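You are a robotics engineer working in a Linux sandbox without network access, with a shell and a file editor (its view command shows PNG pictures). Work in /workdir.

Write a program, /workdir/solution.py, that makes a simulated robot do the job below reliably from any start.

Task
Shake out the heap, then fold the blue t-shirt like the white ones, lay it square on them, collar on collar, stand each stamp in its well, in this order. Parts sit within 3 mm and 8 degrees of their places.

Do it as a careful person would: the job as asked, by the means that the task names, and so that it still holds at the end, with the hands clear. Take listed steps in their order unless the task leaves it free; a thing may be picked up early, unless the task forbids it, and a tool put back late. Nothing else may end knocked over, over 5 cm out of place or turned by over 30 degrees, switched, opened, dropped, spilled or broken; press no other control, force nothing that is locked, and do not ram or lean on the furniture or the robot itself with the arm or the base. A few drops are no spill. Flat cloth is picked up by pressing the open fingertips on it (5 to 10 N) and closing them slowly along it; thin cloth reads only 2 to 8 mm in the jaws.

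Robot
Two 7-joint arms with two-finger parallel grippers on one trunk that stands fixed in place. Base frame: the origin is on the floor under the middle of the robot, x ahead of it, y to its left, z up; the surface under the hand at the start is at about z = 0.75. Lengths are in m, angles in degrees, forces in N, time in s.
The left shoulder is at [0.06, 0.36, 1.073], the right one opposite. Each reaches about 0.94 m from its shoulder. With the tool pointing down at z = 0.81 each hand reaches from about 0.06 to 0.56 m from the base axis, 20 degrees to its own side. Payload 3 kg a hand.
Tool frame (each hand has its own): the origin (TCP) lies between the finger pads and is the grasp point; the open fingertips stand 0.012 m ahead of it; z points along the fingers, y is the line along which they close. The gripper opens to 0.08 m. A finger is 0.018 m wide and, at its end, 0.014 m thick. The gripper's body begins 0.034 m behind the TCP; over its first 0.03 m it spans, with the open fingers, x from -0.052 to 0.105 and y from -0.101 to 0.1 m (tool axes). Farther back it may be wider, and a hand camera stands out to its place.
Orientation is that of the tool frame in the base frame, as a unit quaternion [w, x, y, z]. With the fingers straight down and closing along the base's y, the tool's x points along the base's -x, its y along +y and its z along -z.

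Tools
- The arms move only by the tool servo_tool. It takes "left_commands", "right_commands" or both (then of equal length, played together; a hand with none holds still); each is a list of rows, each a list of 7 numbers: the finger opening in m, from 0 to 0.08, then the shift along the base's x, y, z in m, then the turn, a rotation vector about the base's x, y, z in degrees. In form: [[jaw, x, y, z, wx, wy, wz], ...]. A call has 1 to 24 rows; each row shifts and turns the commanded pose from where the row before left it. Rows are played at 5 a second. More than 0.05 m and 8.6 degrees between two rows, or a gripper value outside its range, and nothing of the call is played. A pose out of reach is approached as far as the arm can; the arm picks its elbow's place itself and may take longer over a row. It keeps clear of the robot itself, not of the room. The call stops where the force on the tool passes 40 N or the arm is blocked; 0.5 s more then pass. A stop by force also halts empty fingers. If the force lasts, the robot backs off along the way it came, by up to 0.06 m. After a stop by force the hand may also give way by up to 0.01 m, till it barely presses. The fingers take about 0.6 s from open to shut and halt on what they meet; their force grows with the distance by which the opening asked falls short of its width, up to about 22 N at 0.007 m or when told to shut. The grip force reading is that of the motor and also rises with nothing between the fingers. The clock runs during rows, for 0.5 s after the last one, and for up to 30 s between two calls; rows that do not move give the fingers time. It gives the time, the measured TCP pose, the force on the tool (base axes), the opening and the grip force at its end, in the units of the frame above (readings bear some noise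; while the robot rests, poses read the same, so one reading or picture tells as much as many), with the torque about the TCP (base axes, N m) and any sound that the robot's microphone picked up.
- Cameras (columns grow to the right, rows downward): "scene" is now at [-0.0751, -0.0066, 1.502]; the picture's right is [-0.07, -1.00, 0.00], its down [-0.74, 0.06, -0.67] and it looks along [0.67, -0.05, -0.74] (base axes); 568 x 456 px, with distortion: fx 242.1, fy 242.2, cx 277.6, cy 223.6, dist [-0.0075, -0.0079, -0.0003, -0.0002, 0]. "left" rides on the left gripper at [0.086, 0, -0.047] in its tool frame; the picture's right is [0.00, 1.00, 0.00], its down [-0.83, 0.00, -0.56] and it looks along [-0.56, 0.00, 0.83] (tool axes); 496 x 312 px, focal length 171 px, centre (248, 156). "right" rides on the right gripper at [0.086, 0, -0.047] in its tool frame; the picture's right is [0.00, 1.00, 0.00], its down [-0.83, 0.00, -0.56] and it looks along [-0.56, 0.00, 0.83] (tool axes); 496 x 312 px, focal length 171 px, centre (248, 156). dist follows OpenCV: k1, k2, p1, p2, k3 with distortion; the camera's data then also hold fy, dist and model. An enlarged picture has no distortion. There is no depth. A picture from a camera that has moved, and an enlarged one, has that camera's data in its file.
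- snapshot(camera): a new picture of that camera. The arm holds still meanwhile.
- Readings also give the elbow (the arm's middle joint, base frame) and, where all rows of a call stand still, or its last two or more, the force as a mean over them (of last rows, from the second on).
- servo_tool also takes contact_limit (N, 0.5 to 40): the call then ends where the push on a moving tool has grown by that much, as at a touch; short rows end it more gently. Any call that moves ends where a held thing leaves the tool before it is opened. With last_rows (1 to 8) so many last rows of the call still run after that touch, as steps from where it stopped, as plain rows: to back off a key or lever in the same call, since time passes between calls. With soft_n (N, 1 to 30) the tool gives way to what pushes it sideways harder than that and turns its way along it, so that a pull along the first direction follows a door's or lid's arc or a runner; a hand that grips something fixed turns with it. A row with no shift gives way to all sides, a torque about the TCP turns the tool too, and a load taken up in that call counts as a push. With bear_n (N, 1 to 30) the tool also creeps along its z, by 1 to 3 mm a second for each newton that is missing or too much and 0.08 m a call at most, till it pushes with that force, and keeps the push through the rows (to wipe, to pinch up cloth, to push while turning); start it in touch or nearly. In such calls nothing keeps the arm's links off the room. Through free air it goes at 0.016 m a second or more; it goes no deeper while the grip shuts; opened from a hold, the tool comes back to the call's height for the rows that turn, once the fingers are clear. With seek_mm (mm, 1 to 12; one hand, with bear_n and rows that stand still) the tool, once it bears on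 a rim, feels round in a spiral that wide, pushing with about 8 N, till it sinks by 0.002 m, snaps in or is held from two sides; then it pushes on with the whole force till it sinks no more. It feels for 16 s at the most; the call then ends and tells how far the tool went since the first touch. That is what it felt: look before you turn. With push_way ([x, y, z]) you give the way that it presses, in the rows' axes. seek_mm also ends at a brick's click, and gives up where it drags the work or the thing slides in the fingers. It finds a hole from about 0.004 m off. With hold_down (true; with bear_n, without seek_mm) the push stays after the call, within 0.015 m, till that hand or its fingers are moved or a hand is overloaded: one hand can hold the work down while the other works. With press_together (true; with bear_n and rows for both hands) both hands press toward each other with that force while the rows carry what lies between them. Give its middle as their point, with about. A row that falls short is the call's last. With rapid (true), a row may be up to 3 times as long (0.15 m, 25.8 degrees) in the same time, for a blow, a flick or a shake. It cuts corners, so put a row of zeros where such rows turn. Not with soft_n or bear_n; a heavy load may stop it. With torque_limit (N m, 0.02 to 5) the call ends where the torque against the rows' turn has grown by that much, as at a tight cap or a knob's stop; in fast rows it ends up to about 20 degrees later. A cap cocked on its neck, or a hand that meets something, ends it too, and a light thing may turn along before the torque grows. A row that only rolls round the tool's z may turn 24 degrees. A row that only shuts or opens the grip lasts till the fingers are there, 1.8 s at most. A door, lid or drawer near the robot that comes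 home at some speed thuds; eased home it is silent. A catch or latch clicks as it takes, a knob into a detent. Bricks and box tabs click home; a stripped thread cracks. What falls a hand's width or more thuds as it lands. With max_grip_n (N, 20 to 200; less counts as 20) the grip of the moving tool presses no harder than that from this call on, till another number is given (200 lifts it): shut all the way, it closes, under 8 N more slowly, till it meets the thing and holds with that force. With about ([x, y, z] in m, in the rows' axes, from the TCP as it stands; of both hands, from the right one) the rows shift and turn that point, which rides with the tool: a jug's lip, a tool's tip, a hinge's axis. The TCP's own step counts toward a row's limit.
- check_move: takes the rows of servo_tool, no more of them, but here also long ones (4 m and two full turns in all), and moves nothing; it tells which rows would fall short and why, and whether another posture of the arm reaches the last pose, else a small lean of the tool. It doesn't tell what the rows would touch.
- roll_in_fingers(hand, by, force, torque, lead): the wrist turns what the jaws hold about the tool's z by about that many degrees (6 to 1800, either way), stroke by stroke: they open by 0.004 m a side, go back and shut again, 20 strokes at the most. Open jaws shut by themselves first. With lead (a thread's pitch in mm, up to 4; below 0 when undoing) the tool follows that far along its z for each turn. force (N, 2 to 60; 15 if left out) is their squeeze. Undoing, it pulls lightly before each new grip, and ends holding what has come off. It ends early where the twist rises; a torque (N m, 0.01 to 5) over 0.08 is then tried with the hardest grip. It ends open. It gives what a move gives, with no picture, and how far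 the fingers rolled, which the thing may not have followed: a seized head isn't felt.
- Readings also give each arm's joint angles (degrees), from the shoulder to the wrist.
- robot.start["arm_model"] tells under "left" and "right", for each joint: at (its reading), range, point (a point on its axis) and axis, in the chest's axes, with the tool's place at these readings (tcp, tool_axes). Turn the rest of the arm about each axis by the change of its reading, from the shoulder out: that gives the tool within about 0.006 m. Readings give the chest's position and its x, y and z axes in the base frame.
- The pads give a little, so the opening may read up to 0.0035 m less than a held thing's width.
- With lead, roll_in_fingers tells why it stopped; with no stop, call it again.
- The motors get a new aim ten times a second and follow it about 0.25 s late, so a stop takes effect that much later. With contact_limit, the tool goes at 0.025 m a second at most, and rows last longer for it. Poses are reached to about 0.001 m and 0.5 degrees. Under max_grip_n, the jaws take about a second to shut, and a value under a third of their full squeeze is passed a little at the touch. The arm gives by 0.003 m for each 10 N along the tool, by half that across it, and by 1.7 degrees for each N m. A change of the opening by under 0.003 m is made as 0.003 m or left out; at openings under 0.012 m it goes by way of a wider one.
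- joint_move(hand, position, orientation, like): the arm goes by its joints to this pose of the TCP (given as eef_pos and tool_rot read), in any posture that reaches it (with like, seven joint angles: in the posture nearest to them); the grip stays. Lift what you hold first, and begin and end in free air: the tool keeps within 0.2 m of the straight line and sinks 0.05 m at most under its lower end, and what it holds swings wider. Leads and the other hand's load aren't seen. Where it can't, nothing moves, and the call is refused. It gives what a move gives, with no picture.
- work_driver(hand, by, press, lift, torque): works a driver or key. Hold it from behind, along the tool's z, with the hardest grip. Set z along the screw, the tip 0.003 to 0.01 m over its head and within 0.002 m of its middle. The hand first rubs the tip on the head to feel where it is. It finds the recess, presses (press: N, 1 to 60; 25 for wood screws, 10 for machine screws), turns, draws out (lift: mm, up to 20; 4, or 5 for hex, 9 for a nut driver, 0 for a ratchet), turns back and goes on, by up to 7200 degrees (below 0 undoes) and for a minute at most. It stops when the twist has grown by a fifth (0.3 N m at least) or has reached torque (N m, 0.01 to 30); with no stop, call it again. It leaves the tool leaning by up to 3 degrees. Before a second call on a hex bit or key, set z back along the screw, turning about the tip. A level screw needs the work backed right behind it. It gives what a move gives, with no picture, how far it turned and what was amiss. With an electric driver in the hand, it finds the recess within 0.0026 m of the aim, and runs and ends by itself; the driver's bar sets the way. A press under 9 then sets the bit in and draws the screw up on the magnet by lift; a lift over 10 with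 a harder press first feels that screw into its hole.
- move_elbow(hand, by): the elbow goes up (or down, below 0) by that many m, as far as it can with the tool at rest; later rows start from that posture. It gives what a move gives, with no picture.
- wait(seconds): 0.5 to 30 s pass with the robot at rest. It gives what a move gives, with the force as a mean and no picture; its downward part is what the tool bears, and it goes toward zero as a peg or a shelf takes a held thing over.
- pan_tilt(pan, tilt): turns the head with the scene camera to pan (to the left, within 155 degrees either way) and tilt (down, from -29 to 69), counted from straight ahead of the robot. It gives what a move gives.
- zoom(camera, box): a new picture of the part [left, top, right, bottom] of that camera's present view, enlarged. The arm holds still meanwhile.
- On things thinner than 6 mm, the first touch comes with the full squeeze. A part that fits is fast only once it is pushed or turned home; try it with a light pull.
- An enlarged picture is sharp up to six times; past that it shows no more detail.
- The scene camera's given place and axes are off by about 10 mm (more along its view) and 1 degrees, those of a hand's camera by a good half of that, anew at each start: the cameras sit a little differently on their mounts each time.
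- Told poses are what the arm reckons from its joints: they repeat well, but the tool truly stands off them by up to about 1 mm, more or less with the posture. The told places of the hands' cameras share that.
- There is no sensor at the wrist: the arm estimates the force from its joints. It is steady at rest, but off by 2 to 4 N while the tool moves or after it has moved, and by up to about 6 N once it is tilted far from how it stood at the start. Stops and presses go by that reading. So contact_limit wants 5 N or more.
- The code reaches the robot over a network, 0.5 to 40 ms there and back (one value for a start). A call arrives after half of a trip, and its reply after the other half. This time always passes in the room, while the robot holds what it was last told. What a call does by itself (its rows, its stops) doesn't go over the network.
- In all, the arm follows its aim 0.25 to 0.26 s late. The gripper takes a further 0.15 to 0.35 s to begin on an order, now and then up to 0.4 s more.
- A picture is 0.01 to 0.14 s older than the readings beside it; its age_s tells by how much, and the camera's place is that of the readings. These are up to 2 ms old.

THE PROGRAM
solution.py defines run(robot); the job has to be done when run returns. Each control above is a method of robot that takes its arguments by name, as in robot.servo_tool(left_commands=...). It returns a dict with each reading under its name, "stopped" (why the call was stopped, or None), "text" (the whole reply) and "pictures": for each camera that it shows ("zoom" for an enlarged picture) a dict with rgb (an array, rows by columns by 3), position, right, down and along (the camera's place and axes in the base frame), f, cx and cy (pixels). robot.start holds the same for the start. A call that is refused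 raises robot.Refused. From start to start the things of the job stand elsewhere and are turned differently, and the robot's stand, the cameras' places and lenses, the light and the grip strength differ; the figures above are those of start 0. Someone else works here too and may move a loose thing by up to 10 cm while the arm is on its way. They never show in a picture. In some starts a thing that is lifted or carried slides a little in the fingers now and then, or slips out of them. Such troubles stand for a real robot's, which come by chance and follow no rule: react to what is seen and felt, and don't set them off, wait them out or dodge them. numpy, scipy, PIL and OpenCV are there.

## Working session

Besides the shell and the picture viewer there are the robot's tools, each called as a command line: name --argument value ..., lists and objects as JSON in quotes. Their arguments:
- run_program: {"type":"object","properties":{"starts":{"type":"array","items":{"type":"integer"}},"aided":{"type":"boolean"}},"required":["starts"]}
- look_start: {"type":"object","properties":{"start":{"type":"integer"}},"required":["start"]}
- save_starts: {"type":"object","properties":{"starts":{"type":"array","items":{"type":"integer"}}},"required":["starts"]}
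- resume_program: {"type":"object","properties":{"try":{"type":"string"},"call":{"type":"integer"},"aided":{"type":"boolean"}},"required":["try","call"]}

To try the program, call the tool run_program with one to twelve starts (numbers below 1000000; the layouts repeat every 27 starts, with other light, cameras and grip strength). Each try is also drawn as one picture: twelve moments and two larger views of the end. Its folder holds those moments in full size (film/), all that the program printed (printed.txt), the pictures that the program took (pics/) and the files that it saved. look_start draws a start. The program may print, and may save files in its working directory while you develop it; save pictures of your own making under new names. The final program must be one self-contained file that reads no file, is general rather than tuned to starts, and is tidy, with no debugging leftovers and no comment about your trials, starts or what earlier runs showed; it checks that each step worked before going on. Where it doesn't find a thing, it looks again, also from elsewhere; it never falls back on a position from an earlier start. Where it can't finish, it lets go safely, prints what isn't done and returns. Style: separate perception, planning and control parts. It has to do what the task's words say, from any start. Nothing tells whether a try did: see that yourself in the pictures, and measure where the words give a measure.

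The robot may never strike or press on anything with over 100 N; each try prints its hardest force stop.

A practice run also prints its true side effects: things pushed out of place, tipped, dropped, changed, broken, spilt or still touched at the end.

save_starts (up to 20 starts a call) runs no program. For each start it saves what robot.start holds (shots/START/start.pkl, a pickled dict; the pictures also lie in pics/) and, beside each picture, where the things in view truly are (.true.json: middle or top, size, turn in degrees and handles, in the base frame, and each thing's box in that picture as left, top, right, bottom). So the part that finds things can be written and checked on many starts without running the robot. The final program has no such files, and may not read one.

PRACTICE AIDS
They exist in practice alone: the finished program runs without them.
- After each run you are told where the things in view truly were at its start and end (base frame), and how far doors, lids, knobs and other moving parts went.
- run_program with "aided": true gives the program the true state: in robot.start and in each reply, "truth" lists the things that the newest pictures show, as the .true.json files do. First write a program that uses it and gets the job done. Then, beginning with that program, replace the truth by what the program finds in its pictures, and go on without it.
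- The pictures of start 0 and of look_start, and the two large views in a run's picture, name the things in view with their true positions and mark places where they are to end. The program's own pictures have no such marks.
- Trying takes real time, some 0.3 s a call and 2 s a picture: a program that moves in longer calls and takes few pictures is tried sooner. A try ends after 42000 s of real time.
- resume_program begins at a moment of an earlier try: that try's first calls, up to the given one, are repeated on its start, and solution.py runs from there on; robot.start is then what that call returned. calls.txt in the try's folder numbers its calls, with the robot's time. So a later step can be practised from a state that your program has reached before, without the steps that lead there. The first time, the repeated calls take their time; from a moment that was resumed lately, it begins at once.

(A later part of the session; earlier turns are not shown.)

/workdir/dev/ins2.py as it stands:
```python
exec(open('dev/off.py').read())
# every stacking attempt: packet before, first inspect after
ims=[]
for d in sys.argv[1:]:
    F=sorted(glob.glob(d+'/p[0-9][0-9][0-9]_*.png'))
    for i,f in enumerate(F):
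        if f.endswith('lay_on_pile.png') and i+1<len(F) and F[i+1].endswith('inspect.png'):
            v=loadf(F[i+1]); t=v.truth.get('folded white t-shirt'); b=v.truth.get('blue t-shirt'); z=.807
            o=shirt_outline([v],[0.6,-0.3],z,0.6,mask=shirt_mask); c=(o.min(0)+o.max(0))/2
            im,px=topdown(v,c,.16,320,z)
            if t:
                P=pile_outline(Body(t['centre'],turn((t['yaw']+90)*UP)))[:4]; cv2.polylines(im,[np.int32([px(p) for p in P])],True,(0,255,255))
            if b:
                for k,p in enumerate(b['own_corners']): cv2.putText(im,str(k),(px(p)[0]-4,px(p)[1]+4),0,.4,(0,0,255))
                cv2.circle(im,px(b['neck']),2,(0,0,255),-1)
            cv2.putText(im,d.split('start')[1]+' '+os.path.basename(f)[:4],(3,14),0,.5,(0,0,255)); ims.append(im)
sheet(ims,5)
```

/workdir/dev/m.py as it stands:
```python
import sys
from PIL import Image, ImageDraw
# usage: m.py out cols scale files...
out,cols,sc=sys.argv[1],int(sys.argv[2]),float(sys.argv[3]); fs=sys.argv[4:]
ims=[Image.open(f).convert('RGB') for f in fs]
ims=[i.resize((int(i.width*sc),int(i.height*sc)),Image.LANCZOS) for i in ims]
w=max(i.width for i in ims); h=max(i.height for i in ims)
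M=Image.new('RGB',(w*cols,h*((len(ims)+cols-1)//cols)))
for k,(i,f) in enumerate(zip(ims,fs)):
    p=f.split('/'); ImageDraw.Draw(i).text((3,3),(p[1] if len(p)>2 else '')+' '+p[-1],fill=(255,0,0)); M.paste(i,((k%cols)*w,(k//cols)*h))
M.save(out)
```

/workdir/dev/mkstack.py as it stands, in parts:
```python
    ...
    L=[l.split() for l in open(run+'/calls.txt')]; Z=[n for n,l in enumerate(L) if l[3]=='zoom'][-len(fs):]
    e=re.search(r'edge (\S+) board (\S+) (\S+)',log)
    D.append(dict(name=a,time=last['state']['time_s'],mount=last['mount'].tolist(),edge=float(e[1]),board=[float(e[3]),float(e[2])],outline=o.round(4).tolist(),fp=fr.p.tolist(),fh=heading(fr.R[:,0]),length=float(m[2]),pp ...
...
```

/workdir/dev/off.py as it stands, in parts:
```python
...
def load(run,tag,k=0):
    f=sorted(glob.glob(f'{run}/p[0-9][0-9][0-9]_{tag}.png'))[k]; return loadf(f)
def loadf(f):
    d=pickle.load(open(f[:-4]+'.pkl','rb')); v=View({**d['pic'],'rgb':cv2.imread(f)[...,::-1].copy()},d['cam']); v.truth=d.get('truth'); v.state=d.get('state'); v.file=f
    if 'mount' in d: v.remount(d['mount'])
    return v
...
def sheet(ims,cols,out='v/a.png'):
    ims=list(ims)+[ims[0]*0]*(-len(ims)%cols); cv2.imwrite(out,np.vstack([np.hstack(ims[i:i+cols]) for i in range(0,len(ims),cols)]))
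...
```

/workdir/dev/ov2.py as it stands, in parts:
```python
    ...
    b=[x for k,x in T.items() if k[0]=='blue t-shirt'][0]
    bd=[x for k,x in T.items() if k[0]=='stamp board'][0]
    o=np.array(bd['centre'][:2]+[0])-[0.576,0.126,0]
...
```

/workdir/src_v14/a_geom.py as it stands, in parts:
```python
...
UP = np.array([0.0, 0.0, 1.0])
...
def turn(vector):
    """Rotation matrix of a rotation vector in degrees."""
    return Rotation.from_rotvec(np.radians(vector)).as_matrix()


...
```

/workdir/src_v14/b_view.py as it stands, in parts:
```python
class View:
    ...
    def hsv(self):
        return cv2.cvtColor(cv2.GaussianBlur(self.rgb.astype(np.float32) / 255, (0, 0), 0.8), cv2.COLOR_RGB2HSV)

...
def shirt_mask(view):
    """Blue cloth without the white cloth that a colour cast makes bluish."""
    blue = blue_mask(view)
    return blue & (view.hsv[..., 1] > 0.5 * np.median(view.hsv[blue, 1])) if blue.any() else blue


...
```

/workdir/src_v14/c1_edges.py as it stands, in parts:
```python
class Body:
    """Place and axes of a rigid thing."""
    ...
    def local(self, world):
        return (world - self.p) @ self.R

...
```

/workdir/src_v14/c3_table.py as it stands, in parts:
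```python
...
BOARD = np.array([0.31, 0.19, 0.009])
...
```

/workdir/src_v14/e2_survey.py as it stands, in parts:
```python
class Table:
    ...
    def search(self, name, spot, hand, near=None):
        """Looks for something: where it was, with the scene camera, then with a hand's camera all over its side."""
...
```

```bash
cd /workdir && python dev/ins2.py runs/036_start* | tail -3 | cut -c1-200; echo; sed -n '1,75p' runs/036_start86/log.txt | grep -v "press\|print\|plan " | cut -c1-330 | head -60
```

```text
13/21 mount right 5 [-1.5 -2.9 -6.2] [0.63 0.89 0.05] [ 0.6301 -0.4108  0.7891] [ -0.   -2.6 -24.5] 0.79
27/44 mount left 5 [-0.2 -1.7  2.1] [-0.23  0.39  0.28] [0.6944 0.2266 0.7768] [-0.  -0.4 -0.2] 0.27
27/44    unwind left [  10.   14.    1.  132. -104.    7.  -67.] [0.58 0.19 0.9 ]
31/48    swing left None [  78.   17.  -56.  147.    8.  -10. -160.] 0.0012
35/53 edge 0.42000000000000026 board 0.13059398863486624 0.4700000000000003
41/65   inspect red [0.593  0.0953 0.7713] 105 0.91 p17 true err [-0.4  0.9 -0.5] tilt 106
44/73   inspect green [0.5827 0.2587 0.7592] 0 0.98 p19 true err [-1.2  0.6  0.7] tilt 0
47/79   inspect orange [0.5118 0.1572 0.7595] 1 0.76 p21 true err [-0.1  5.6  1. ] tilt 0
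51/87   inspect purple [0.4738 0.2244 0.7596] 0 0.96 p23 true err [-1.2  0.4  1.1] tilt 0
54/96   inspect yellow [0.4591 0.3084 0.7564] 17 0.95 p25 true err [-1.4  0.3  0.8] tilt 17
57/106   take purple grasp [90.  0.  0.] put [102.   0.   0.] [0.62  0.376 0.792]
61/108     over 1.0 [-0.3  0.3 -0.4]
67/116     carried 0.829 0.0194 25.6
69/119    !! 4 6 0.001 stopped in row 6 (left hand): the force on the tool changed by as much as was as left joints allow a turn about the tool's z of: [170.0, -240.0] l [0.62, 0.376, 0.797] w=0.0194 F=[-0.2, -1.1, 1.7] q=[54, 49, -55, 120, 60, 45, -117] | r [0.67, -0.599, 1.059] w=0.0799 F=[-0.8, 0.3, 1.4] q=[-12, 20, -11, 94, 
72/123    elbow left 0.062 l [0.62, 0.375, 0.86] w=0.0364 F=[0.0, -1.9, 0.4] q=[25, 23, -26, 125, 17, 36, -91] | r [0.67, -0.599, 1.059] w=0.0799 F=[-1.4, 0.7, 1.3] q=[-12, 20, -11, 94, 4, 67, -174]
75/131   inspect purple [0.6184 0.3724 0.7503] 1 0.65 p29 true err [-1.5  0.7 -0.2] tilt 0
77/142   take green grasp [90.  0.  0.] put [100.  -0.   0.] [0.69  0.376 0.792]
81/144     over 1.0 [-0.4  1.2  0.2]
86/150     carried 0.829 0.0194 25.6
93/163   inspect green [0.6894 0.3767 0.7503] 0 0.95 p33 true err [-1.5  0.7 -0.2] tilt 0
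95/174   take orange grasp [90. -1.  0.] put [78. -0.  0.] [0.55  0.376 0.792]
99/177     over 1.0 [-0.5 -0.  -0.3]
104/183    !! 6 11 0.012 stopped in row 7 (left hand): the held thing left the tool; the commanded pose i left joints allow a turn about the tool's z of: [160.0, -250.0] l [0.534, 0.282, 0.829] w=0.0 F=[-3.0, -2.4, -1.8] q=[39, 18, -27, 140, 20, 26, -102] | r [0.67, -0.599, 1.059] w=0.0799 F=[0.9, 0.0, 1.0] q=[-12, 20, -10, 94, 
104/183 TROUBLE a hand could not follow its path
115/200   inspect orange [0.4625 0.2741 0.7726] 106 0.98 p41 true err [ 0.9  1.1 -3.6] tilt 106
118/204   take orange grasp [64. 45.  0.] put [ 70. -36.   0.] [0.551 0.38  0.796]
120/206     over 0.98 [-0.2  0.6  0.7]
122/208    !! 5 9 0.002 stopped in row 8 (left hand): the force on the tool changed by as much as was as left joints allow a turn about the tool's z of: [190.0, -230.0] l [0.446, 0.238, 0.774] w=0.0356 F=[1.1, -0.6, 2.9] q=[67, 28, -35, 145, -59, 34, -26] | r [0.671, -0.599, 1.059] w=0.0799 F=[0.0, -0.8, 1.1] q=[-12, 20, -10, 94
122/208     blocked 0.007973400939172665
126/215   inspect orange [0.462  0.2743 0.772 ] 106 0.84 p45 true err [ 0.6  1.  -4. ] tilt 106
128/218   take orange grasp [65.  0.  0.] put [225.  -0.   0.] [0.56  0.385 0.771]
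130/221     over 0.95 [0.5 2.6 1.6]
138/236     carried 0.829 0.0151 26.9
140/239    !! 3 6 0.002 stopped in row 6 (left hand): the force on the tool changed by as much as was as left joints allow a turn about the tool's z of: [290.0, -120.0] l [0.559, 0.386, 0.778] w=0.0151 F=[-0.9, 0.3, 0.5] q=[50, 40, -48, 131, 59, 34, 2] | r [0.671, -0.599, 1.059] w=0.0799 F=[1.3, 1.3, -0.3] q=[-12, 20, -10, 94, 4
144/247   inspect orange [0.5374 0.3732 0.7647] 96 0.82 p49 true err [-1.4 -0.2 -5.1] tilt 96
147/251   take red grasp [98. 45.  0.] put [ 88. -36.   0.] [0.76  0.38  0.796]
150/254     over 0.97 [-1.1  0.1  1. ]
157/311     carried 0.829 0.0194 25.8
164/321   inspect red [0.7608 0.3938 0.7501] 0 0.91 p53 true err [-1.1  0.7  0.6] tilt 0
164/321 CLEARED
164/321  holding [] l [0.678, 0.329, 0.897] w=0.0799 F=[-3.6, -0.3, 0.0] q=[38, 30, -35, 111, 7, 45, -88] | r [0.67, -0.599, 1.059] w=0.0799 F=[-0.1, 0.0, 0.5] q=[-13, 20, -10, 94, 4, 67, -173]
171/331   tip right [ 0.699 -0.21   0.75 ] 92 corner 2 at 9
176/416     pinched {'r': 0.0025}
176/416  holding ['right'] l [0.63, 0.66, 1.08] w=0.0799 F=[0.8, -0.4, 1.2] q=[7, 21, -41, 95, 14, 70, -126] | r [0.7, -0.21, 0.82] w=0.0025 F=[-0.5, 1.8, 0.3] q=[3, 39, 11, 102, -11, 41, -162]
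186/596   tip left [ 0.711 -0.057  0.75 ] -115 corner 3 at 22
196/809     pinched {'l': 0.0036}
196/809  holding ['left', 'right'] l [0.712, -0.058, 0.822] w=0.0036 F=[-1.0, 0.2, -1.4] q=[28, 61, 8, 61, -8, 59, -188] | r [0.501, -0.293, 1.009] w=0.0025 F=[0.8, -0.1, -0.4] q=[3, -16, 6, 149, 1, 40, -176]
202/909    !! 3 9 0.005 stopped in row 6 (right hand): the force on the tool changed by as much as was a left joints allow a turn about the tool's z of: [70.0, -340.0] right joints allow a turn about the tool's z of: [340.0, -70.0] l [0.53, 0.165, 1.249] w=0.0036 F=[2.5, -4.0, -0.5] q=[19, -26, 3, 129, 2, 46, -180] | r [0.531, -
205/977   stretch 0.463 ['corner 3 at 11', 'corner 2 at 6']
205/977     square 107 0.96
216/1102    unwind right [  -8.  -19.   40.  126.   -1.   48. -147.] [ 0.52 -0.07  1.17]
218/1104    swing right None [  26.  -14.    9.  126.  -15.   49. -138.] 0.0007
218/1104   hem [('corner 0 at 24', 0.7), ('corner 1 at 21', 0.66)]
226/1186     pinched {'l': 0.0032, 'r': 0.0025}
230/1268 place [ 0.84  -0.037  0.755] edge 0.42000000000000026
242/1389   open 0.94
242/1389 OPEN
242/1389   side 1 [ 0.849 -0.036  0.755] 178 [156. 157. 157. 160. 178. 197. 164.] 2
253/1497     pinched {'l': 0.0025, 'r': 0.0029}
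269/1677   side 1 [ 0.855 -0.047  0.755] 176 [ 86.  91.  94.  97.  98. 102. 101.] 0
```

View /workdir/v/a.png

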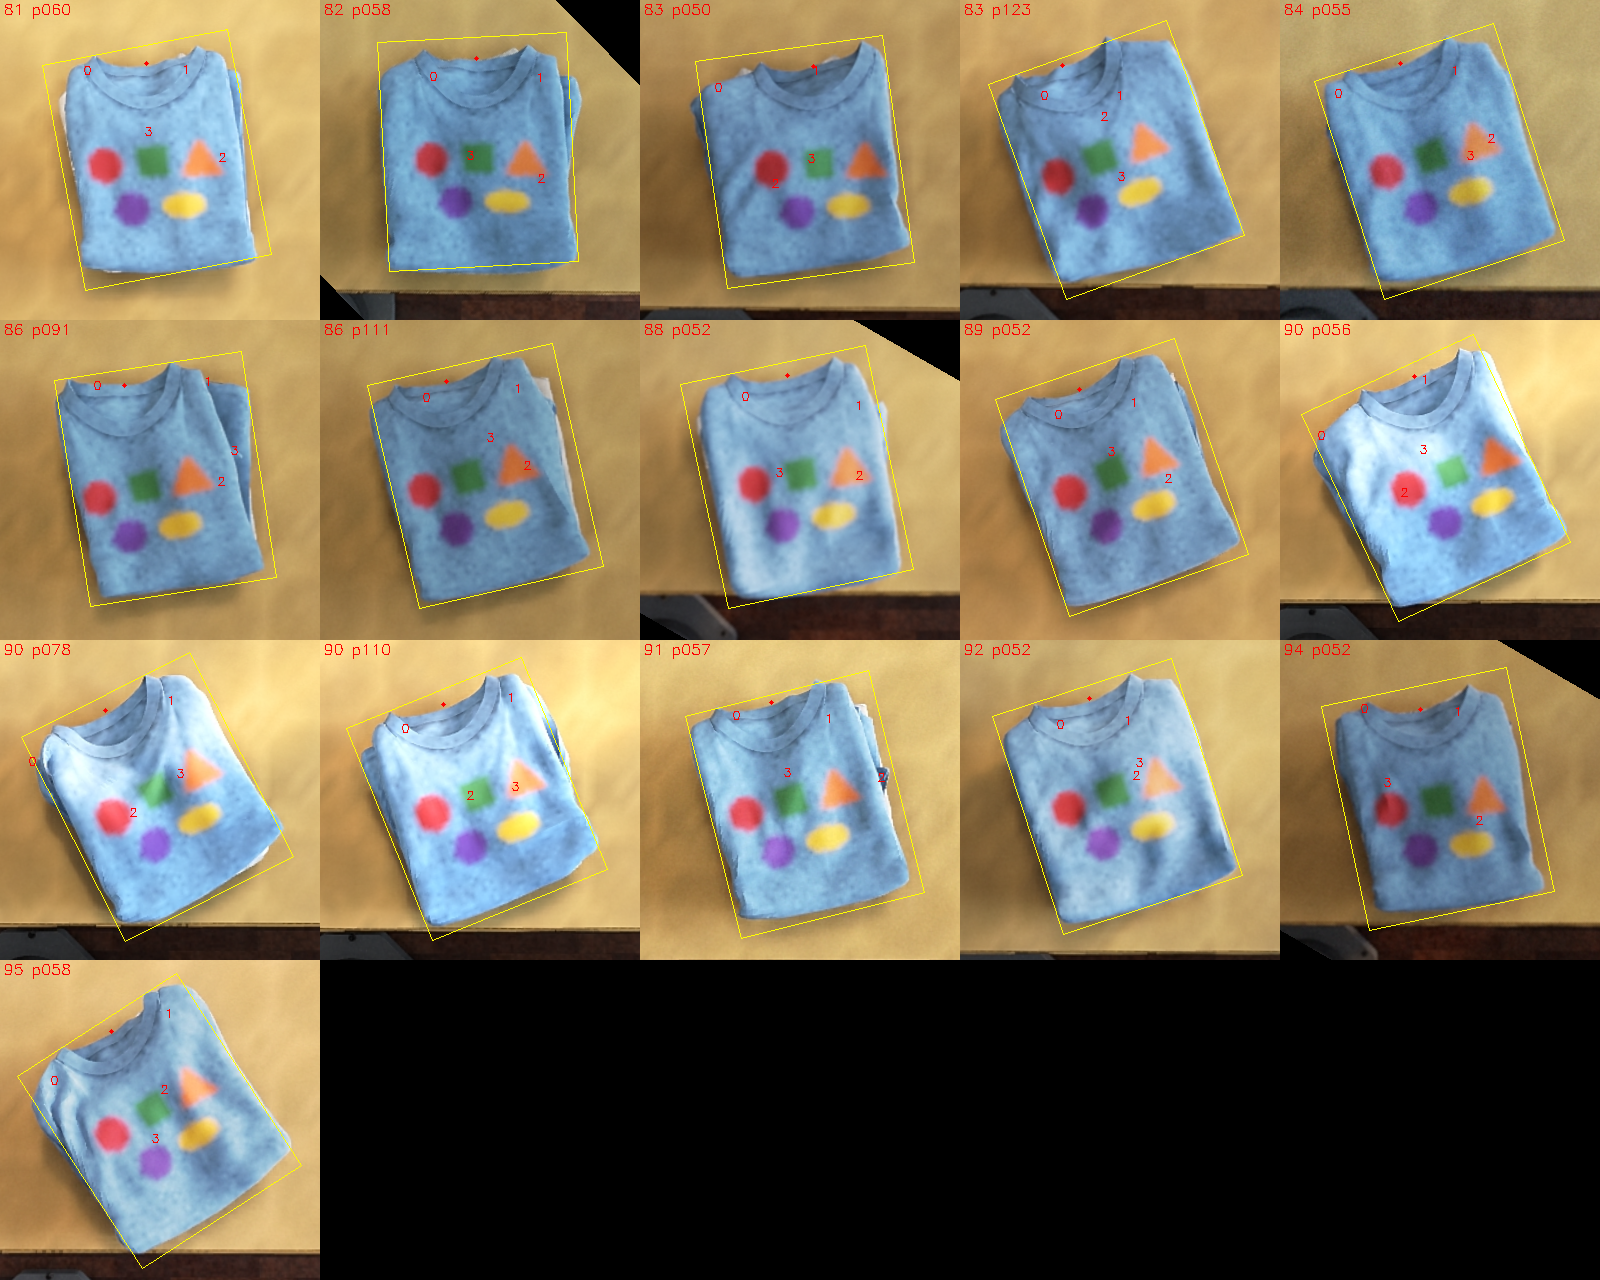

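```bash
cd /workdir && grep -A22 "^269/1677" runs/036_start86/log.txt | grep -v "press\|print\|plan " | cut -c1-420; echo; grep "holder\|CLEARED\|STACKED\|OPEN\|!!" runs/036_start90/log.txt | cut -c1-130 | head -40; cat > dev/t2.py <<'EOF'
exec(open('dev/off.py').read())
last=None
for f in sorted(glob.glob('runs/036_start90/p*.pkl')):
    d=pickle.load(open(f,'rb')); h=d['truth'].get('stamp holder')
    if h and (c:=(np.round(h['centre'],3).tolist(),round(h['yaw'])))!=last: print(f[-28:],d['state']['time_s'],c); last=c
ims=[]
for f in ('runs/036_start86/p091_inspect.png','runs/036_start90/p078_inspect.png'):
    v=loadf(f); m=shirt_mask(v); inside=ndimage.binary_fill_holes(ndimage.binary_opening(m))
    ims+=[v.rgb[...,::-1],np.uint8(np.dstack([m,inside,inside&(v.hsv[...,1]>0.22)])*255)]
sheet(ims,2)
EOF
python dev/t2.py
```

```text
269/1677   side 1 [ 0.855 -0.047  0.755] 176 [ 86.  91.  94.  97.  98. 102. 101.] 0
269/1677   side -1 [ 0.856 -0.05   0.755] 177 [155. 160. 160. 160. 205. 218. 176.] 2
284/1864     pinched {'r': 0.0054, 'l': 0.005}
296/2000    unwind right [  -6.  -10.   40.  116.   -9.   52. -141.] [ 0.55 -0.04  1.19]
298/2002    swing right None [  25.   -8.   11.  116.  -16.   53. -136.] 0.0008
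298/2003   side -1 [ 0.864 -0.041  0.755] 179 [84. 86. 86. 84. 82. 80. 78.] 0
298/2013    check: right hand would fall short: row 3, 4, 5, 6 (row 3: the arm is stretched; short by 0.085 m and 53.0 degrees; another posture of the arm reaches the last pose)
298/2014    check: right hand would fall short: row 3, 4, 5, 6, 7, 8 (row 3: the arm is stretched; short by 0.085 m and 53.0 degrees; another posture of the arm reaches the last pose)
298/2015    check: right hand would fall short: row 5, 6, 7, 8 (row 5: the arm is stretched; short by 0.085 m and 53.0 degrees; another posture of the arm reaches the last pose)
298/2017    check: left hand would fall short: row 11, 12 (row 11: the arm would meet the other arm; short by 0.059 m and 0.0 degrees; another posture of the arm reaches the last pose)
right hand would fall short: row 3
306/2020    check: right hand would fall short: row 3, 4, 5, 6 (row 3: the arm is stretched; short by 0.033 m and 16.0 degrees; another posture of the arm reaches the last pose)
306/2021    check: right hand would fall short: row 5, 6, 7, 8 (row 5: the arm is stretched; short by 0.033 m and 16.0 degrees; another posture of the arm reaches the last pose)
306/2021    check: right hand would fall short: row 3, 4, 5, 6, 7 (row 3: the arm is stretched; short by 0.033 m and 16.0 degrees; another posture of the arm reaches the last pose)
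306/2022    check: right hand would fall short: row 3, 4, 5, 6, 7, 8, 9 (row 3: the arm is stretched; short by 0.033 m and 16.0 degrees; another posture of the arm reaches the last pose)
306/2023    check: right hand would fall short: row 3, 4, 5, 6 (row 3: the arm is stretched; short by 0.033 m and 16.0 degrees; another posture of the arm reaches the last pose)
306/2023    check: right hand would fall short: row 5, 6, 7, 8 (row 5: the arm is stretched; short by 0.033 m and 16.0 degrees; another posture of the arm reaches the last pose)
306/2024    check: right hand would fall short: row 3, 4, 5, 6, 7 (row 3: the arm is stretched; short by 0.033 m and 16.0 degrees; another posture of the arm reaches the last pose)
310/2028    !! 9 23 0.01 None right hand out of reach, approached as far as the arm can: row 10 (row 10: the arm is stretched; short by 0.007 m and 3.0 degrees) left joints allow a l [0.751, 0.311, 0.956] w=0.032 F=[0.9, 1.3, 0.2] q=[-30, 31, 37, 105, -25, 37, -175] | r [0.766, -0.33, 0.952] w=0.0317 F=[0.2, -0.1, 0.4] q=[10, 65, -19, 33, 10, 108, -17]
311/2029    !! 0 13 0.048 None right hand out of reach, approached as far as the arm can: row 1 (row 1: the arm is stretched; short by 0.035 m and 17.0 degrees) left joints allow a  l [0.763, 0.272, 0.946] w=0.032 F=[-1.6, 1.2, 1.6] q=[-26, 34, 36, 102, -28, 35, -173] | r [0.766, -0.329, 0.95] w=0.0317 F=[0.7, 0.4, 0.9] q=[8, 70, -18, 22, 11, 112, -14]

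134/212 CLEARED
173/751    !! 5 8 0.004 stopped in row 8 (left hand): the force on the tool changed by as much as was as left joints allow a turn 
199/1224    !! 4 8 0.003 stopped in row 6 (left hand): the force on the tool changed by as much as was as left joints allow a turn
236/1677 OPEN
379/3074 STACKED
440/3509    !! 6 8 0.005 stopped in row 8 (left hand): the force on the tool changed by as much as was as left joints allow a turn
465/3704    !! 3 8 0.001 stopped in row 5 (right hand): the force on the tool changed by as much as was a left joints allow a turn
523/3997 OPEN
685/4732 STACKED
753/5152    !! 5 8 0.003 stopped in row 7 (right hand): the force on the tool changed by as much as was a left joints allow a turn
780/5434    !! 3 8 0.004 stopped in row 5 (right hand): the force on the tool changed by as much as was a left joints allow a turn
820/5703 OPEN
973/6629 STACKED
979/6634   holder [0.6931 0.0774 0.7789] [0.6 0.3 0. ] 0.16
983/6639   holder [0.7074 0.0386 0.7774] [ 0.1  0.1 -5.3] 0.93
995/6657     holder 0.79 [ 0.41 -0.33 -0.19] [ 0.  -0.1  0.1]
996/6659     holder 0.66 [ 0.53  0.29 -0.18] [ 0.  -0.2 -0. ]
1005/6669   holder [0.7077 0.0388 0.7777] [-0.  -0.1 -5.3] 0.95
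1016/6683     holder 0.88 [-0.1  -0.38 -0.1 ] [ 0.1  0.1 -0.1]
1019/6687     holder 0.77 [ 0.13 -0.56 -0.  ] [ 0.1  0.1 -0.1]
1027/6697   holder [0.7076 0.0384 0.778 ] [ 0.1  0.2 -5.4] 0.95
1038/6711     holder 0.9 [ 0.41 -0.2  -0.09] [-0.1  0.1  0.2]
1040/6715     holder 0.89 [-0.03 -0.16 -0.39] [-0.1 -0.2 -0. ]
1048/6724   holder [0.7076 0.0388 0.7778] [ 0.1  0.3 -5.4] 0.97
1058/6737     holder 0.97 [-0.28 -0.17 -0.35] [ 0.  -0.5 -0. ]
1061/6741     holder 0.98 [ 0.27 -0.39 -0.06] [ 0.  -0.3 -0.1]
1064/6745    !! 2 7 0.002 stopped in row 5 (left hand): the force on the tool changed by as much as was as left joints allow a tur
1065/6748     holder 0.9 [ 1.07 -0.53  0.06] [ 0.2  0.1 -0.2]
1069/6752    !! 1 7 0.001 stopped in row 6 (left hand): the force on the tool changed by as much as was as left joints allow a tur
1070/6755     holder 0.93 [ 0.45 -0.21 -0.21] [ 0.1 -0.3 -0.1]
1074/6760    !! 2 7 0.001 stopped in row 5 (left hand): the force on the tool changed by as much as was as left joints allow a tur
1075/6762     holder 0.89 [ 1.03 -0.45  0.16] [ 0.2  0.  -0.1]
1078/6766    !! 1 7 0.002 stopped in row 6 (left hand): the force on the tool changed by as much as was as left joints allow a tur
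1080/6769     holder 0.93 [ 0.35 -0.23 -0.12] [ 0.  -0.3 -0.1]
1088/6778   holder [0.7078 0.0388 0.778 ] [ 0.1  0.3 -5.4] 0.94
1099/6791     holder 0.94 [-0.35 -0.13 -0.41] [-0.1 -0.4 -0.1]
1100/6793     holder 0.92 [ 0.1  -0.41 -0.5 ] [ 0.1 -0.2 -0.1]
1108/6801   holder [0.7077 0.0386 0.7779] [ 0.   0.1 -5.4] 1.0
/036_start90/p001_search.pkl 1.9 ([0.696, 0.076, 0.768], -90)
_start90/p052_fold_sides.pkl 290.1 ([0.701, 0.058, 0.768], -94)
start90/p070_hang_by_hem.pkl 496.8 ([0.702, 0.053, 0.768], -93)
_start90/p073_fold_sides.pkl 572.3 ([0.704, 0.044, 0.768], -94)
36_start90/p103_lay_open.pkl 819.6 ([0.708, 0.033, 0.768], -97)
_start90/p105_fold_sides.pkl 870.0 ([0.709, 0.038, 0.768], -95)
tart90/p145_check_holder.pkl 1046.7 ([0.709, 0.038, 0.768], -96)Traceback (most recent call last):
  File "/workdir/dev/t2.py", line 8, in <module>
    v=loadf(f); m=shirt_mask(v); inside=ndimage.binary_fill_holes(ndimage.binary_opening(m))
  File "<string>", line 8, in loadf
FileNotFoundError: [Errno 2] No such file or directory: 'runs/036_start86/p091_inspect.pkl'
```

View /workdir/v/a.png

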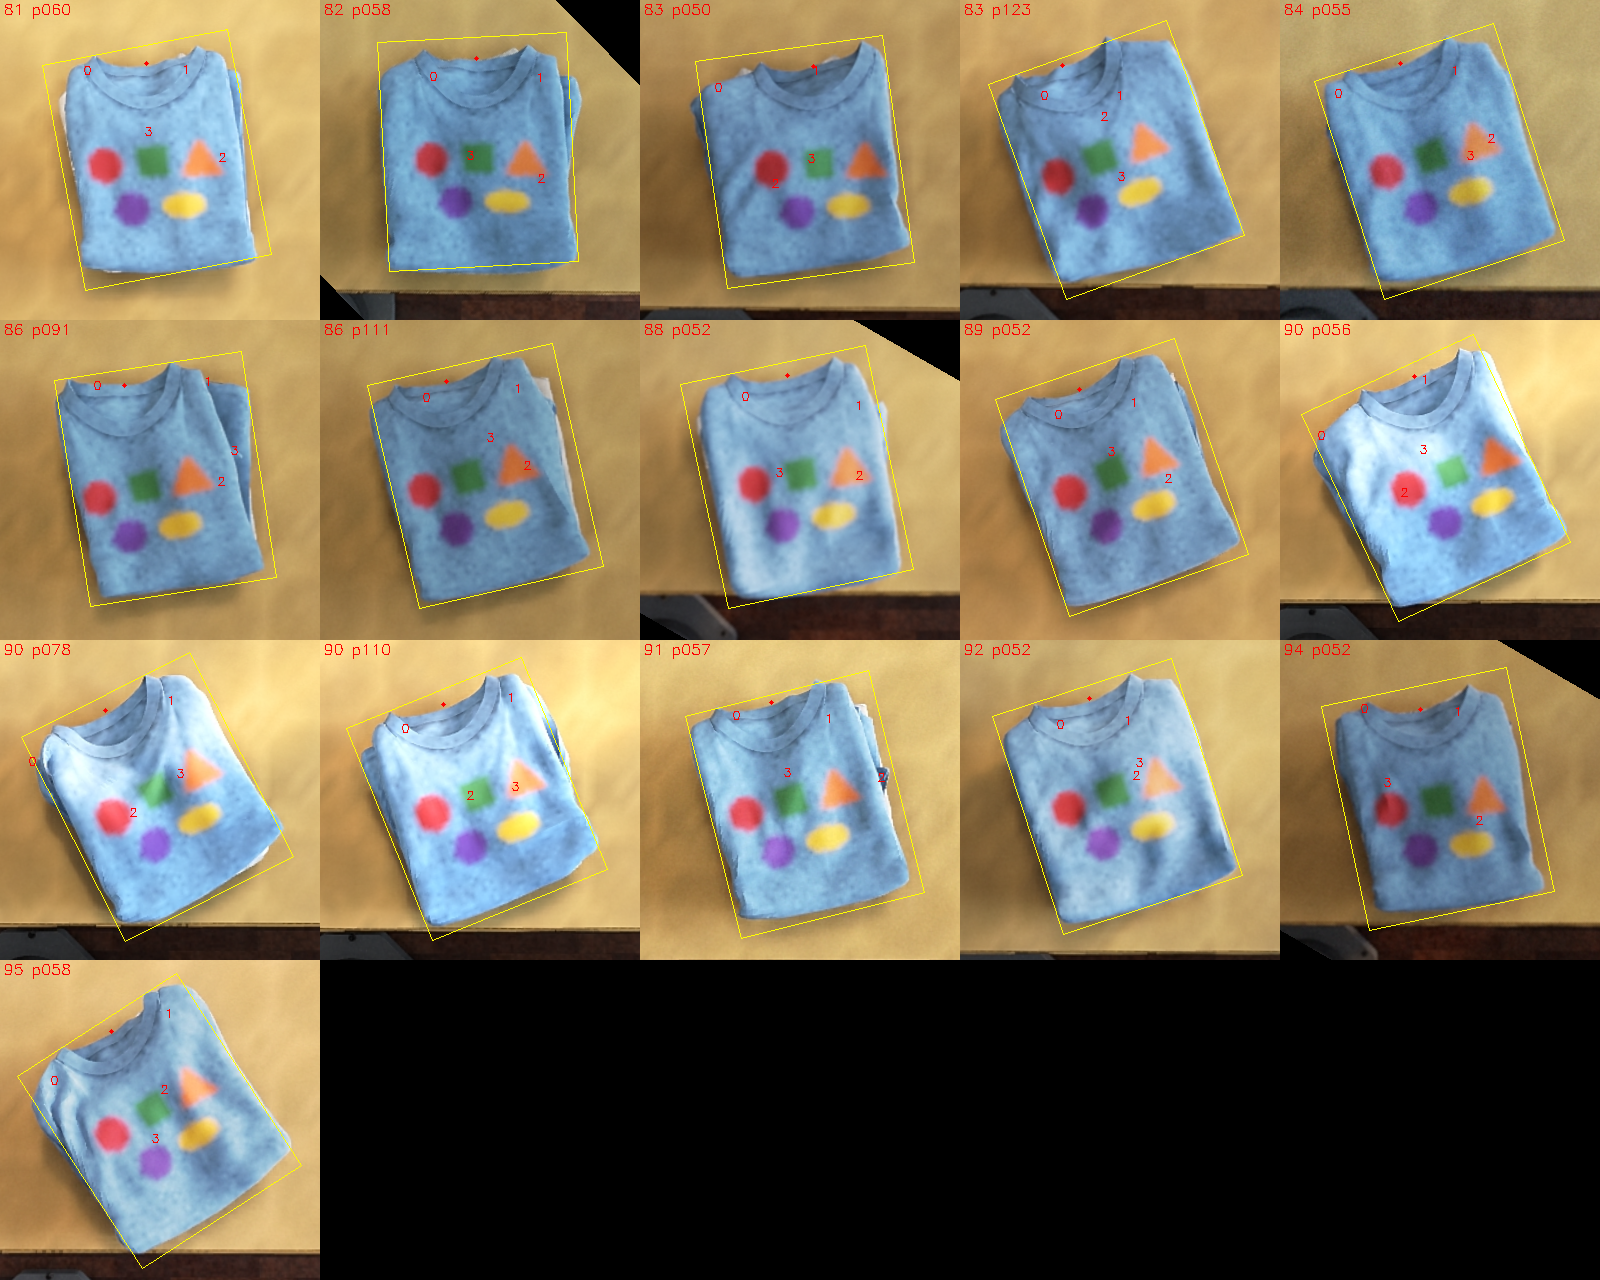

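```bash
cd /workdir && cat > dev/holder_moves.py <<'EOF'
exec(open('dev/off.py').read())
for run in sys.argv[1:]:
    last=None; out=[]; prev=''
    for f in sorted(glob.glob(run+'/p*.pkl')):
        d=pickle.load(open(f,'rb')); h=d['truth'].get('stamp holder')
        if not h: continue
        c=np.r_[h['centre'][:2],h['yaw']/1000]
        if last is None: last=c
        if np.abs(c-last).max()>0.0025: out.append(f"{os.path.basename(f)[:-4]} {((c-last)*1000).round().astype(int).tolist()}"); last=c
    if out: print(run[5:],int(run.split('start')[1])%27,'; '.join(out))
EOF
python dev/holder_moves.py runs/02[357]_start* runs/030_start* runs/036_start* | cut -c1-330; python dev/m.py v/a.png 3 1.1 runs/036_start90/p0{50,51,52,70,71,72,73}*.png runs/036_start90/p10{2,3}*.png
```

```text
023_start1 1 p044_fold_sides [-6, -6, 3]
023_start26 26 p040_stretch [3, -18, 1]; p044_fold_sides [0, -5, 1]
023_start3 3 p040_fold_sides [-7, -6, 4]
025_start14 14 p057_fold_sides [7, 1, -2]; p058_check_holder [-4, -8, -3]
025_start20 20 p050_fold_sides [5, -12, -3]
025_start36 9 p052_fold_sides [8, -18, -4]
027_start48 21 p150_inspect_stamp [2, -7, 0]
030_start48 21 p073_lay_open [12, -2, 8]
036_start83 2 p108_take_lowest [3, 2, 0]
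036_start90 9 p052_fold_sides [5, -18, -4]; p070_hang_by_hem [1, -5, 1]; p073_fold_sides [2, -9, -1]; p103_lay_open [4, -11, -3]; p105_fold_sides [1, 5, 2]
```

View /workdir/v/a.png

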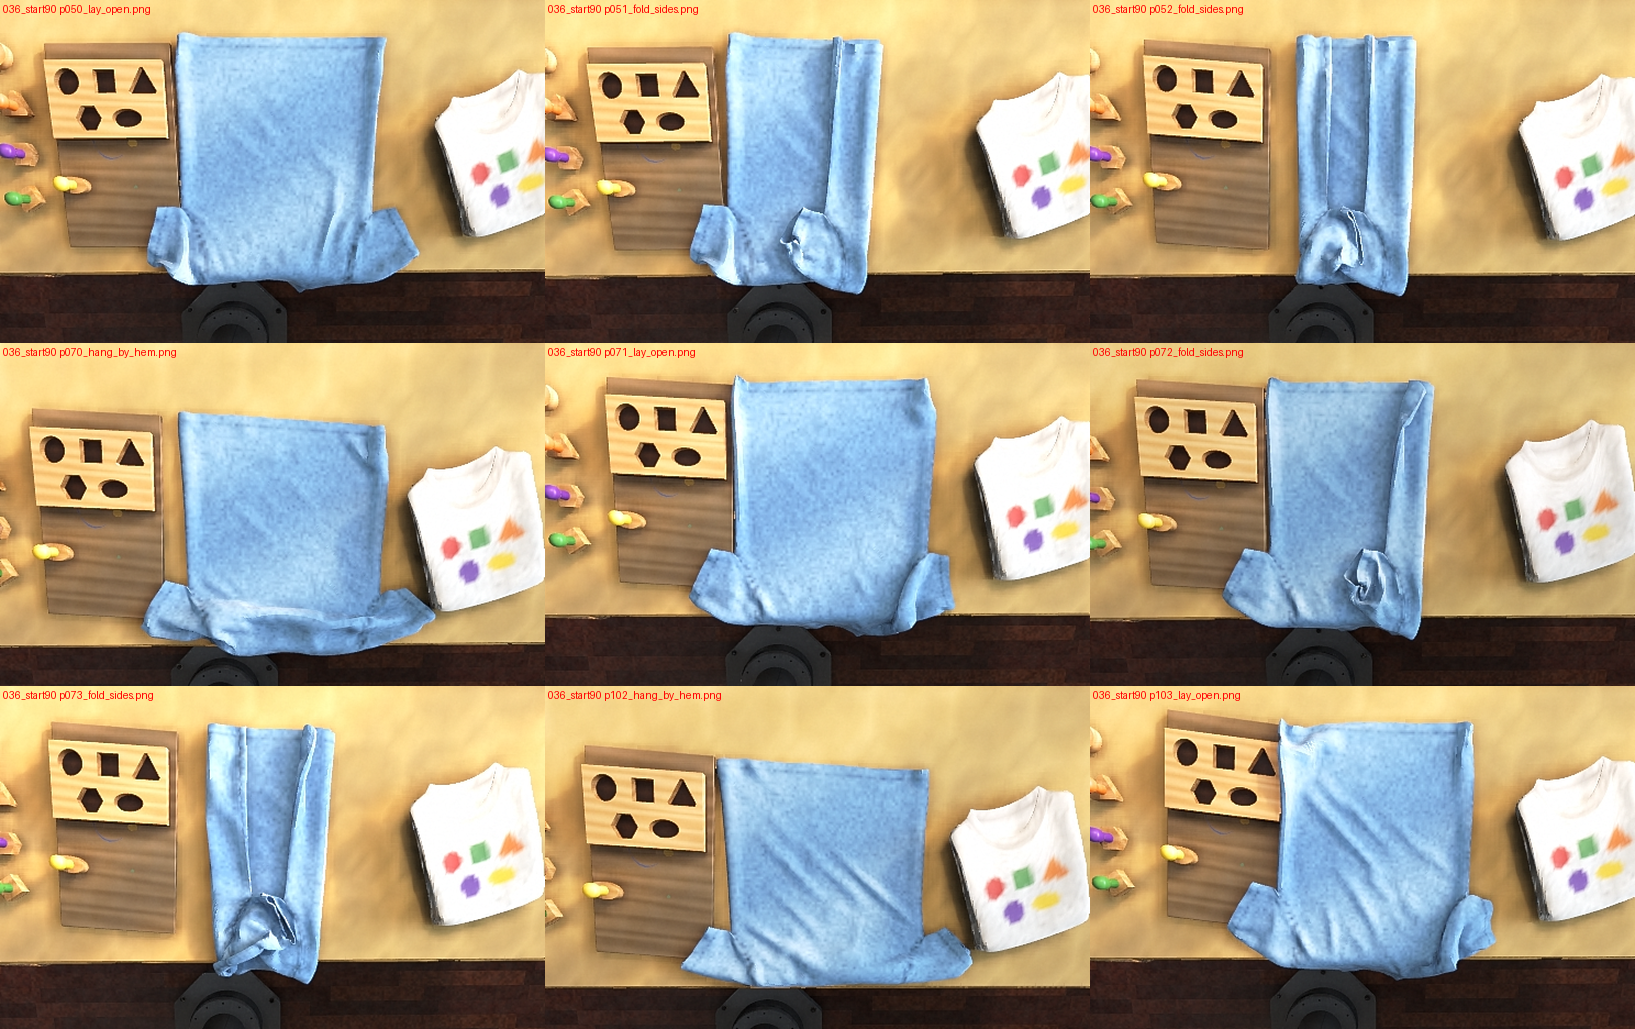

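```bash
cd /workdir && grep -n "BOARD" src/c3_table.py | head -4; sed -n '/^def find_board/,$p' src/c3_table.py; cat > dev/t2.py <<'EOF'
exec(open('dev/off.py').read())
rows=[]
for run in sorted(glob.glob('runs/02[57]_start*')+glob.glob('runs/03[06]_start*')):
    L=open(run+'/log.txt').read().split('\n'); e=re.search(r'edge (\S+) board (\S+) (\S+)','\n'.join(L)); board=np.array([float(e[3]),float(e[2])])
    D=[pickle.load(open(f,'rb')) for f in sorted(glob.glob(run+'/p*.pkl'))]
    for n,l in enumerate(L):
        if re.search(r'side -1 .* 2$',l):
            t=float(l.split('/')[0]); m=n+1
            while 'press' not in L[m] and 'TROUBLE' not in L[m]:
                if ' plan ' in L[m]: pl=L[m]
                m+=1
            if 'TROUBLE' in L[m]: continue
            P=eval(L[m].split('press')[1]); h=max(P,key=lambda h:P[h][0][0]); p=np.array(P[h][0])
            while 'pinched' not in L[m]: m+=1
            W=eval(L[m].split('pinched')[1])
            i=max(k for k,d in enumerate(D) if d['state']['time_s']<=t+0.6); a,b=D[i]['truth'],D[min(i+1,len(D)-1)]['truth']
            if 'stamp board' not in a: continue
            B=Body(a['stamp board']['centre'],turn((a['stamp board']['yaw']+90)*UP)); loc=B.local(p)+[-BOARD[0]/2,BOARD[1]/2,0]
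            az=re.search(r"\('%s', (-?\d+), \[(-?\d+)"%h,pl)
            rows.append([int(run.split('start')[1]),int(run.split('start')[1])%27,loc[0]*1000,-loc[1]*1000,(board[1]-p[1])*1000,h=='l',int(az[1]),int(az[2]),p[2]*1000-750,P[h][1],W[h]*1000,np.linalg.norm(np.subtract(a['stamp holder']['centre'],b['stamp holder']['centre']))*1000, float(l.split('[')[1].split()[1])*-1000+board[1]*1000])
rows=np.array(sorted(rows,key=lambda r:r[3])); np.set_printoptions(precision=1); print('start layout dx gap_true gap_told left az lean z F w moved hem_mid'); print(rows[rows[:,3]<60])
EOF
python dev/t2.py
```

```text
4:BOARD = np.array([0.31, 0.19, 0.009])
49:    length, width = np.round(BOARD[:2] / 0.002).astype(int)
def find_board(view, holder, edge):
    """The corner of the dark board that is nearest to the robot on the side of the shirts."""
    xs, ys = np.arange(edge + 0.006, edge + 0.48, 0.002), holder.p[1] + np.arange(-0.35, 0.3, 0.002)
    colours = sample(view.rgb.astype(np.float32), view.pixels(np.stack(np.broadcast_arrays(xs[:, None], ys, TABLE + 0.005), axis=-1)))
    yellowness = np.log(np.maximum(colours[..., :2].mean(axis=-1) - colours[..., 2], 25))
    along, across = (np.clip(-ndimage.gaussian_filter1d(yellowness, 1.5, axis, order=1), -0.12, 0.12) for axis in (0, 1))
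    length, width = np.round(BOARD[:2] / 0.002).astype(int)
    ends = sliding_window_view(along[:-length] - 0.5 * along[length:], width + 1, axis=1).mean(axis=-1)
    sides = sliding_window_view(across[:, :-width] - 0.5 * across[:, width:], length + 1, axis=0).mean(axis=-1)
    row, column = np.unravel_index(np.argmax(ends + sides), ends.shape)
    return np.array([xs[row], ys[column]])


def is_bare(views, point, radius):
    """Whether some view shows nothing but table around a point."""
    spots = at_height(point, TABLE) + np.vstack([np.c_[ring(16, radius * s), np.zeros(16)] for s in (0.3, 0.65, 1)])
    return any(view.clear(view.pixels(spots)).all()
               and sample(table_mask(view).astype(np.float32), view.pixels(spots)).mean() > 0.95 for view in views)Traceback (most recent call last):
  File "/workdir/dev/t2.py", line 20, in <module>
    rows.append([int(run.split('start')[1]),int(run.split('start')[1])%27,loc[0]*1000,-loc[1]*1000,(board[1]-p[1])*1000,h=='l',int(az[1]),int(az[2]),p[2]*1000-750,P[h][1],W[h]*1000,np.linalg.norm(np.subtract(a['stamp holder']['centre'],b['stamp holder']['centre']))*1000, float(l.split('[')[1].split()[1])*-1000+board[1]*1000])
                                                                                                                                   ~~^^^
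TypeError: 'NoneType' object is not subscriptable
```

```bash
cd /workdir && sed -i "s/az=re.search(r\"\(.*\)\"%h,pl)/az=re.search(r\"\1\"%h,pl) or [0,999,99]/" dev/t2.py && python dev/t2.py; grep -h " plan " runs/036_start90/log.txt | head -3 | cut -c1-200
```

```text
236/1678     plan 3.5 ('l', -47, [34, 28, 22], 0) ('r', -2, [0, 0, 0], 0)
266/2031     plan 0.7 ('l', -19, [16, 28, 22], 0) ('r', -4, [0, 0, 0], 0)
290/2322     plan 2.5 ('l', -46, [28, 28, 28], 0) ('r', -91, [-8, -8, -8], 0)Traceback (most recent call last):
  File "/workdir/dev/t2.py", line 4, in <module>
    L=open(run+'/log.txt').read().split('\n'); e=re.search(r'edge (\S+) board (\S+) (\S+)','\n'.join(L)); board=np.array([float(e[3]),float(e[2])])
                                                                                                                                ~^^^
TypeError: 'NoneType' object is not subscriptable
```

```bash
cd /workdir && sed -i "s/; board=np.array(\[float(e\[3\]),float(e\[2\])\])/\n    if not e: continue\n    board=np.array([float(e[3]),float(e[2])])/" dev/t2.py && python dev/t2.py
```

```text
start layout dx gap_true gap_told left az lean z F w moved hem_mid
[[ 90.    9.   -9.2   7.4  45.3   0.   -4.    0.   20.2  15.1   3.1   5.1 194. ]
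 [ 14.   14.  -25.2  20.5  19.3   0.  999.   99.   23.7  10.3   2.5   8.9 160.8]
 [ 30.    3.   41.5  21.1  19.6   0.  999.   99.   15.8   0.9   2.8   0.  166.5]
 [ 14.   14.  -26.7  21.8  20.6   0.  999.   99.   23.8  13.2   2.2   7.1 162.8]
 [ 20.   20.   -2.7  25.7  25.6   1.  999.   99.   22.9  13.6   3.5  13.  162.9]
 [ 90.    9.   -7.   26.2  47.2   0.   -3.    0.   20.7  13.8   2.    9.2 192. ]
 [ 32.    5.   29.1  27.2  25.7   1.  999.   99.   15.9   3.5   2.6   0.  168.5]
 [ 36.    9.    0.   27.6  25.6   0.  999.   99.   22.2  10.2   0.   19.7 173. ]
 [ 26.   26.   62.5  29.9  27.8   1.  999.   99.   15.9   2.6   2.5   0.  176.9]
 [ 27.    0.   62.1  31.3  30.4   0.  999.   99.   16.7   2.1   3.9   0.  178.1]
 [ 28.    1.   76.3  32.1  29.9   0.   -1.    0.   14.3   2.7   2.6   0.  171.8]
 [ 84.    3.   28.2  34.1  32.6   0.   -1.    0.   15.    3.1   5.    0.  170.5]
 [ 28.    1.   74.6  34.3  32.1   0.   -3.    0.   14.9   1.3   2.9   0.  173.8]
 [ 88.    7.   47.5  34.4  33.1   0.   -3.    8.   15.7   2.7   3.2   0.  177.7]
 [ 92.   11.   14.5  34.4  38.    0.   -2.   16.   16.6   4.3   2.9   0.  183.6]
 [ 89.    8.   14.   34.9  35.6   0.   -3.   16.   16.6   2.3   3.5   0.  182.7]
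 [ 40.   13.   64.   35.2  35.4   1.   -3.    8.   15.3   2.6   3.6   0.  177.2]
 [ 94.   13.   68.   36.3  36.3   1.   -4.    8.   15.5   4.1   3.5   0.  181. ]
 [ 86.    5.   39.2  36.3  34.9   1.   -2.    8.   15.    3.2   2.9   0.  180.6]
 [ 42.   15.   65.   36.5  36.4   1.   -3.    0.   14.8   4.8   2.9   0.  186.9]
 [ 91.   10.   36.6  36.5  35.1   1.   -2.    8.   16.1   3.    2.7   0.  185.6]
 [ 48.   21.  129.9  36.9  36.    0.   -3.    8.   15.3   2.2   3.8   0.  183.1]
 [ 48.   21.  122.5  37.1  37.5   0.   -4.    0.   14.4   3.4   4.1   0.  180.4]
 [ 82.    1.   75.2  37.1  36.    0.   -2.    0.   15.1   7.2   2.7   0.  185.9]
 [ 44.   17.   78.6  37.5  36.6   0.   -5.    8.   16.    0.7   2.2   0.  177.1]
 [ 25.   25.  119.2  37.6  33.8   0.  999.   99.   14.1   2.1   3.2   0.  173.2]
 [ 29.    2.   34.3  37.6  36.9   0.  999.   99.   16.7   1.5   3.8   0.  177.3]
 [ 48.   21.  126.2  37.6  36.7   0.   -3.    8.   15.2   1.9   3.8   0.  184.1]
 [ 90.    9.   -6.4  38.   38.    0.   -4.    0.   14.2   4.3   2.4  18.7 176. ]
 [ 39.   12.   55.3  38.5  38.4   0.   -2.    8.   16.1   2.9   3.5   0.  184.9]
 [ 95.   14.  -45.8  38.5  36.4   0.   15.    8.   15.6   2.6   4.3   0.  173.9]
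 [ 52.   25.  115.1  38.6  36.6   0.   -2.    0.   15.1   2.6   3.8   0.  186. ]
 [ 44.   17.   76.5  38.9  38.    0.   -2.    8.   15.7   5.    3.6   0.  184.1]
 [ 48.   21.  125.5  39.1  39.5   0.   -1.    8.   15.1   4.9   4.1   0.  181.4]
 [ 41.   14.  -32.2  39.5  38.6   0.   14.   16.   16.3   4.    3.2   0.  188.1]
 [ 30.    3.   40.7  40.1  38.6   0.  999.   99.   14.8   5.8   5.6   0.  171.5]
 [ 34.    7.   62.9  40.3  38.1   0.   -2.   16.   16.5   3.8   3.8   0.  173.8]
 [ 49.   22.   52.1  40.4  40.3   0.   27.   16.   15.9   4.5   3.6   0.  181.9]
 [ 48.   21.  112.9  40.8  39.9   0.   -1.    0.   14.6   3.2   4.9   0.  185.1]
 [ 83.    2.   26.8  41.9  39.3   0.    8.   16.   16.1   2.5   3.4   0.  185.4]
 [ 44.   17.   78.5  42.1  41.2   0.   -1.    8.   15.8   4.8   3.9   0.  179.1]
 [ 51.   24.   35.2  42.2  39.3   0.   -3.    0.   15.1   2.1   3.2   0.  181.1]
 [ 86.    5.   48.1  42.7  41.3   1.   -4.   16.   16.    5.7   3.6   0.  185.6]
 [ 35.    8.   16.6  43.4  41.4   0.   -2.   16.   16.6   4.3   3.8   0.  184. ]
 [ 86.    5.   61.9  43.7  42.3   1.  -33.   16.   16.    2.1   5.    0.  180.6]
 [ 60.    6.   31.7  44.1  41.5   0.   43.   28.   17.4   3.4   3.2   0.  187.4]
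 [ 50.   23.   69.1  45.3  42.6   0.   10.   22.   16.3   1.9   3.8   0.  186.3]
 [ 37.   10.   50.4  45.6  45.7   1.   -4.   16.   16.1   3.5   3.1   0.  191.1]
 [ 45.   18.   56.2  46.5  44.9   0.   -1.    8.   15.6   2.3   3.6   0.  183.4]
 [ 34.    7.   61.9  46.6  44.4   0.   -1.   16.   16.4   3.4   3.5   0.  178.8]
 [ 53.   26.   58.6  46.9  45.9   0.   12.   16.   16.2   4.2   4.6   0.  177. ]
 [ 81.    0.   61.8  47.   44.9   0.   -4.   16.   16.2   3.    3.    0.  185.9]
 [ 38.   11.   17.2  47.2  46.    0.   -2.   16.   15.9   5.3   4.1   0.  181.8]
 [ 46.   19.   60.   47.7  45.7   0.   -2.    8.   15.8   2.6   3.8   0.  182. ]
 [ 83.    2.    7.2  51.3  45.7   0.   -1.    8.   15.5   3.4   3.3   0.  189.4]]
```

```bash
cd /workdir && python dev/m.py v/a.png 3 1.0 runs/030_start48/p0{69,70,71,72,73}*.png runs/036_start83/p10{5,6,7,8}*.png; grep -n "hem \[" -A6 runs/030_start48/log.txt | tail -8 | cut -c1-200; grep "edge" runs/030_start48/log.txt | head -1
```

```text
--
148:560/5030   hem [('corner 0 at 25', 0.68), ('corner 1 at 16', 0.67)]
149-565/5045     press {'l': ([0.679, -0.0896, 0.7639], 2.6), 'r': ([0.6733, -0.3741, 0.765], 4.2)}
150-566/5052     press {'l': ([0.6792, -0.0897, 0.7636], 4.8)}
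151-572/5141     pinched {'l': 0.0043, 'r': 0.0026}
152-576/5179 place [ 0.77  -0.137  0.755] edge 0.27200000000000013
153-588/5265   open 0.92
154-588/5265     print 0
32/45 edge 0.27200000000000013 board 0.03141253422401888 0.3200000000000002
```

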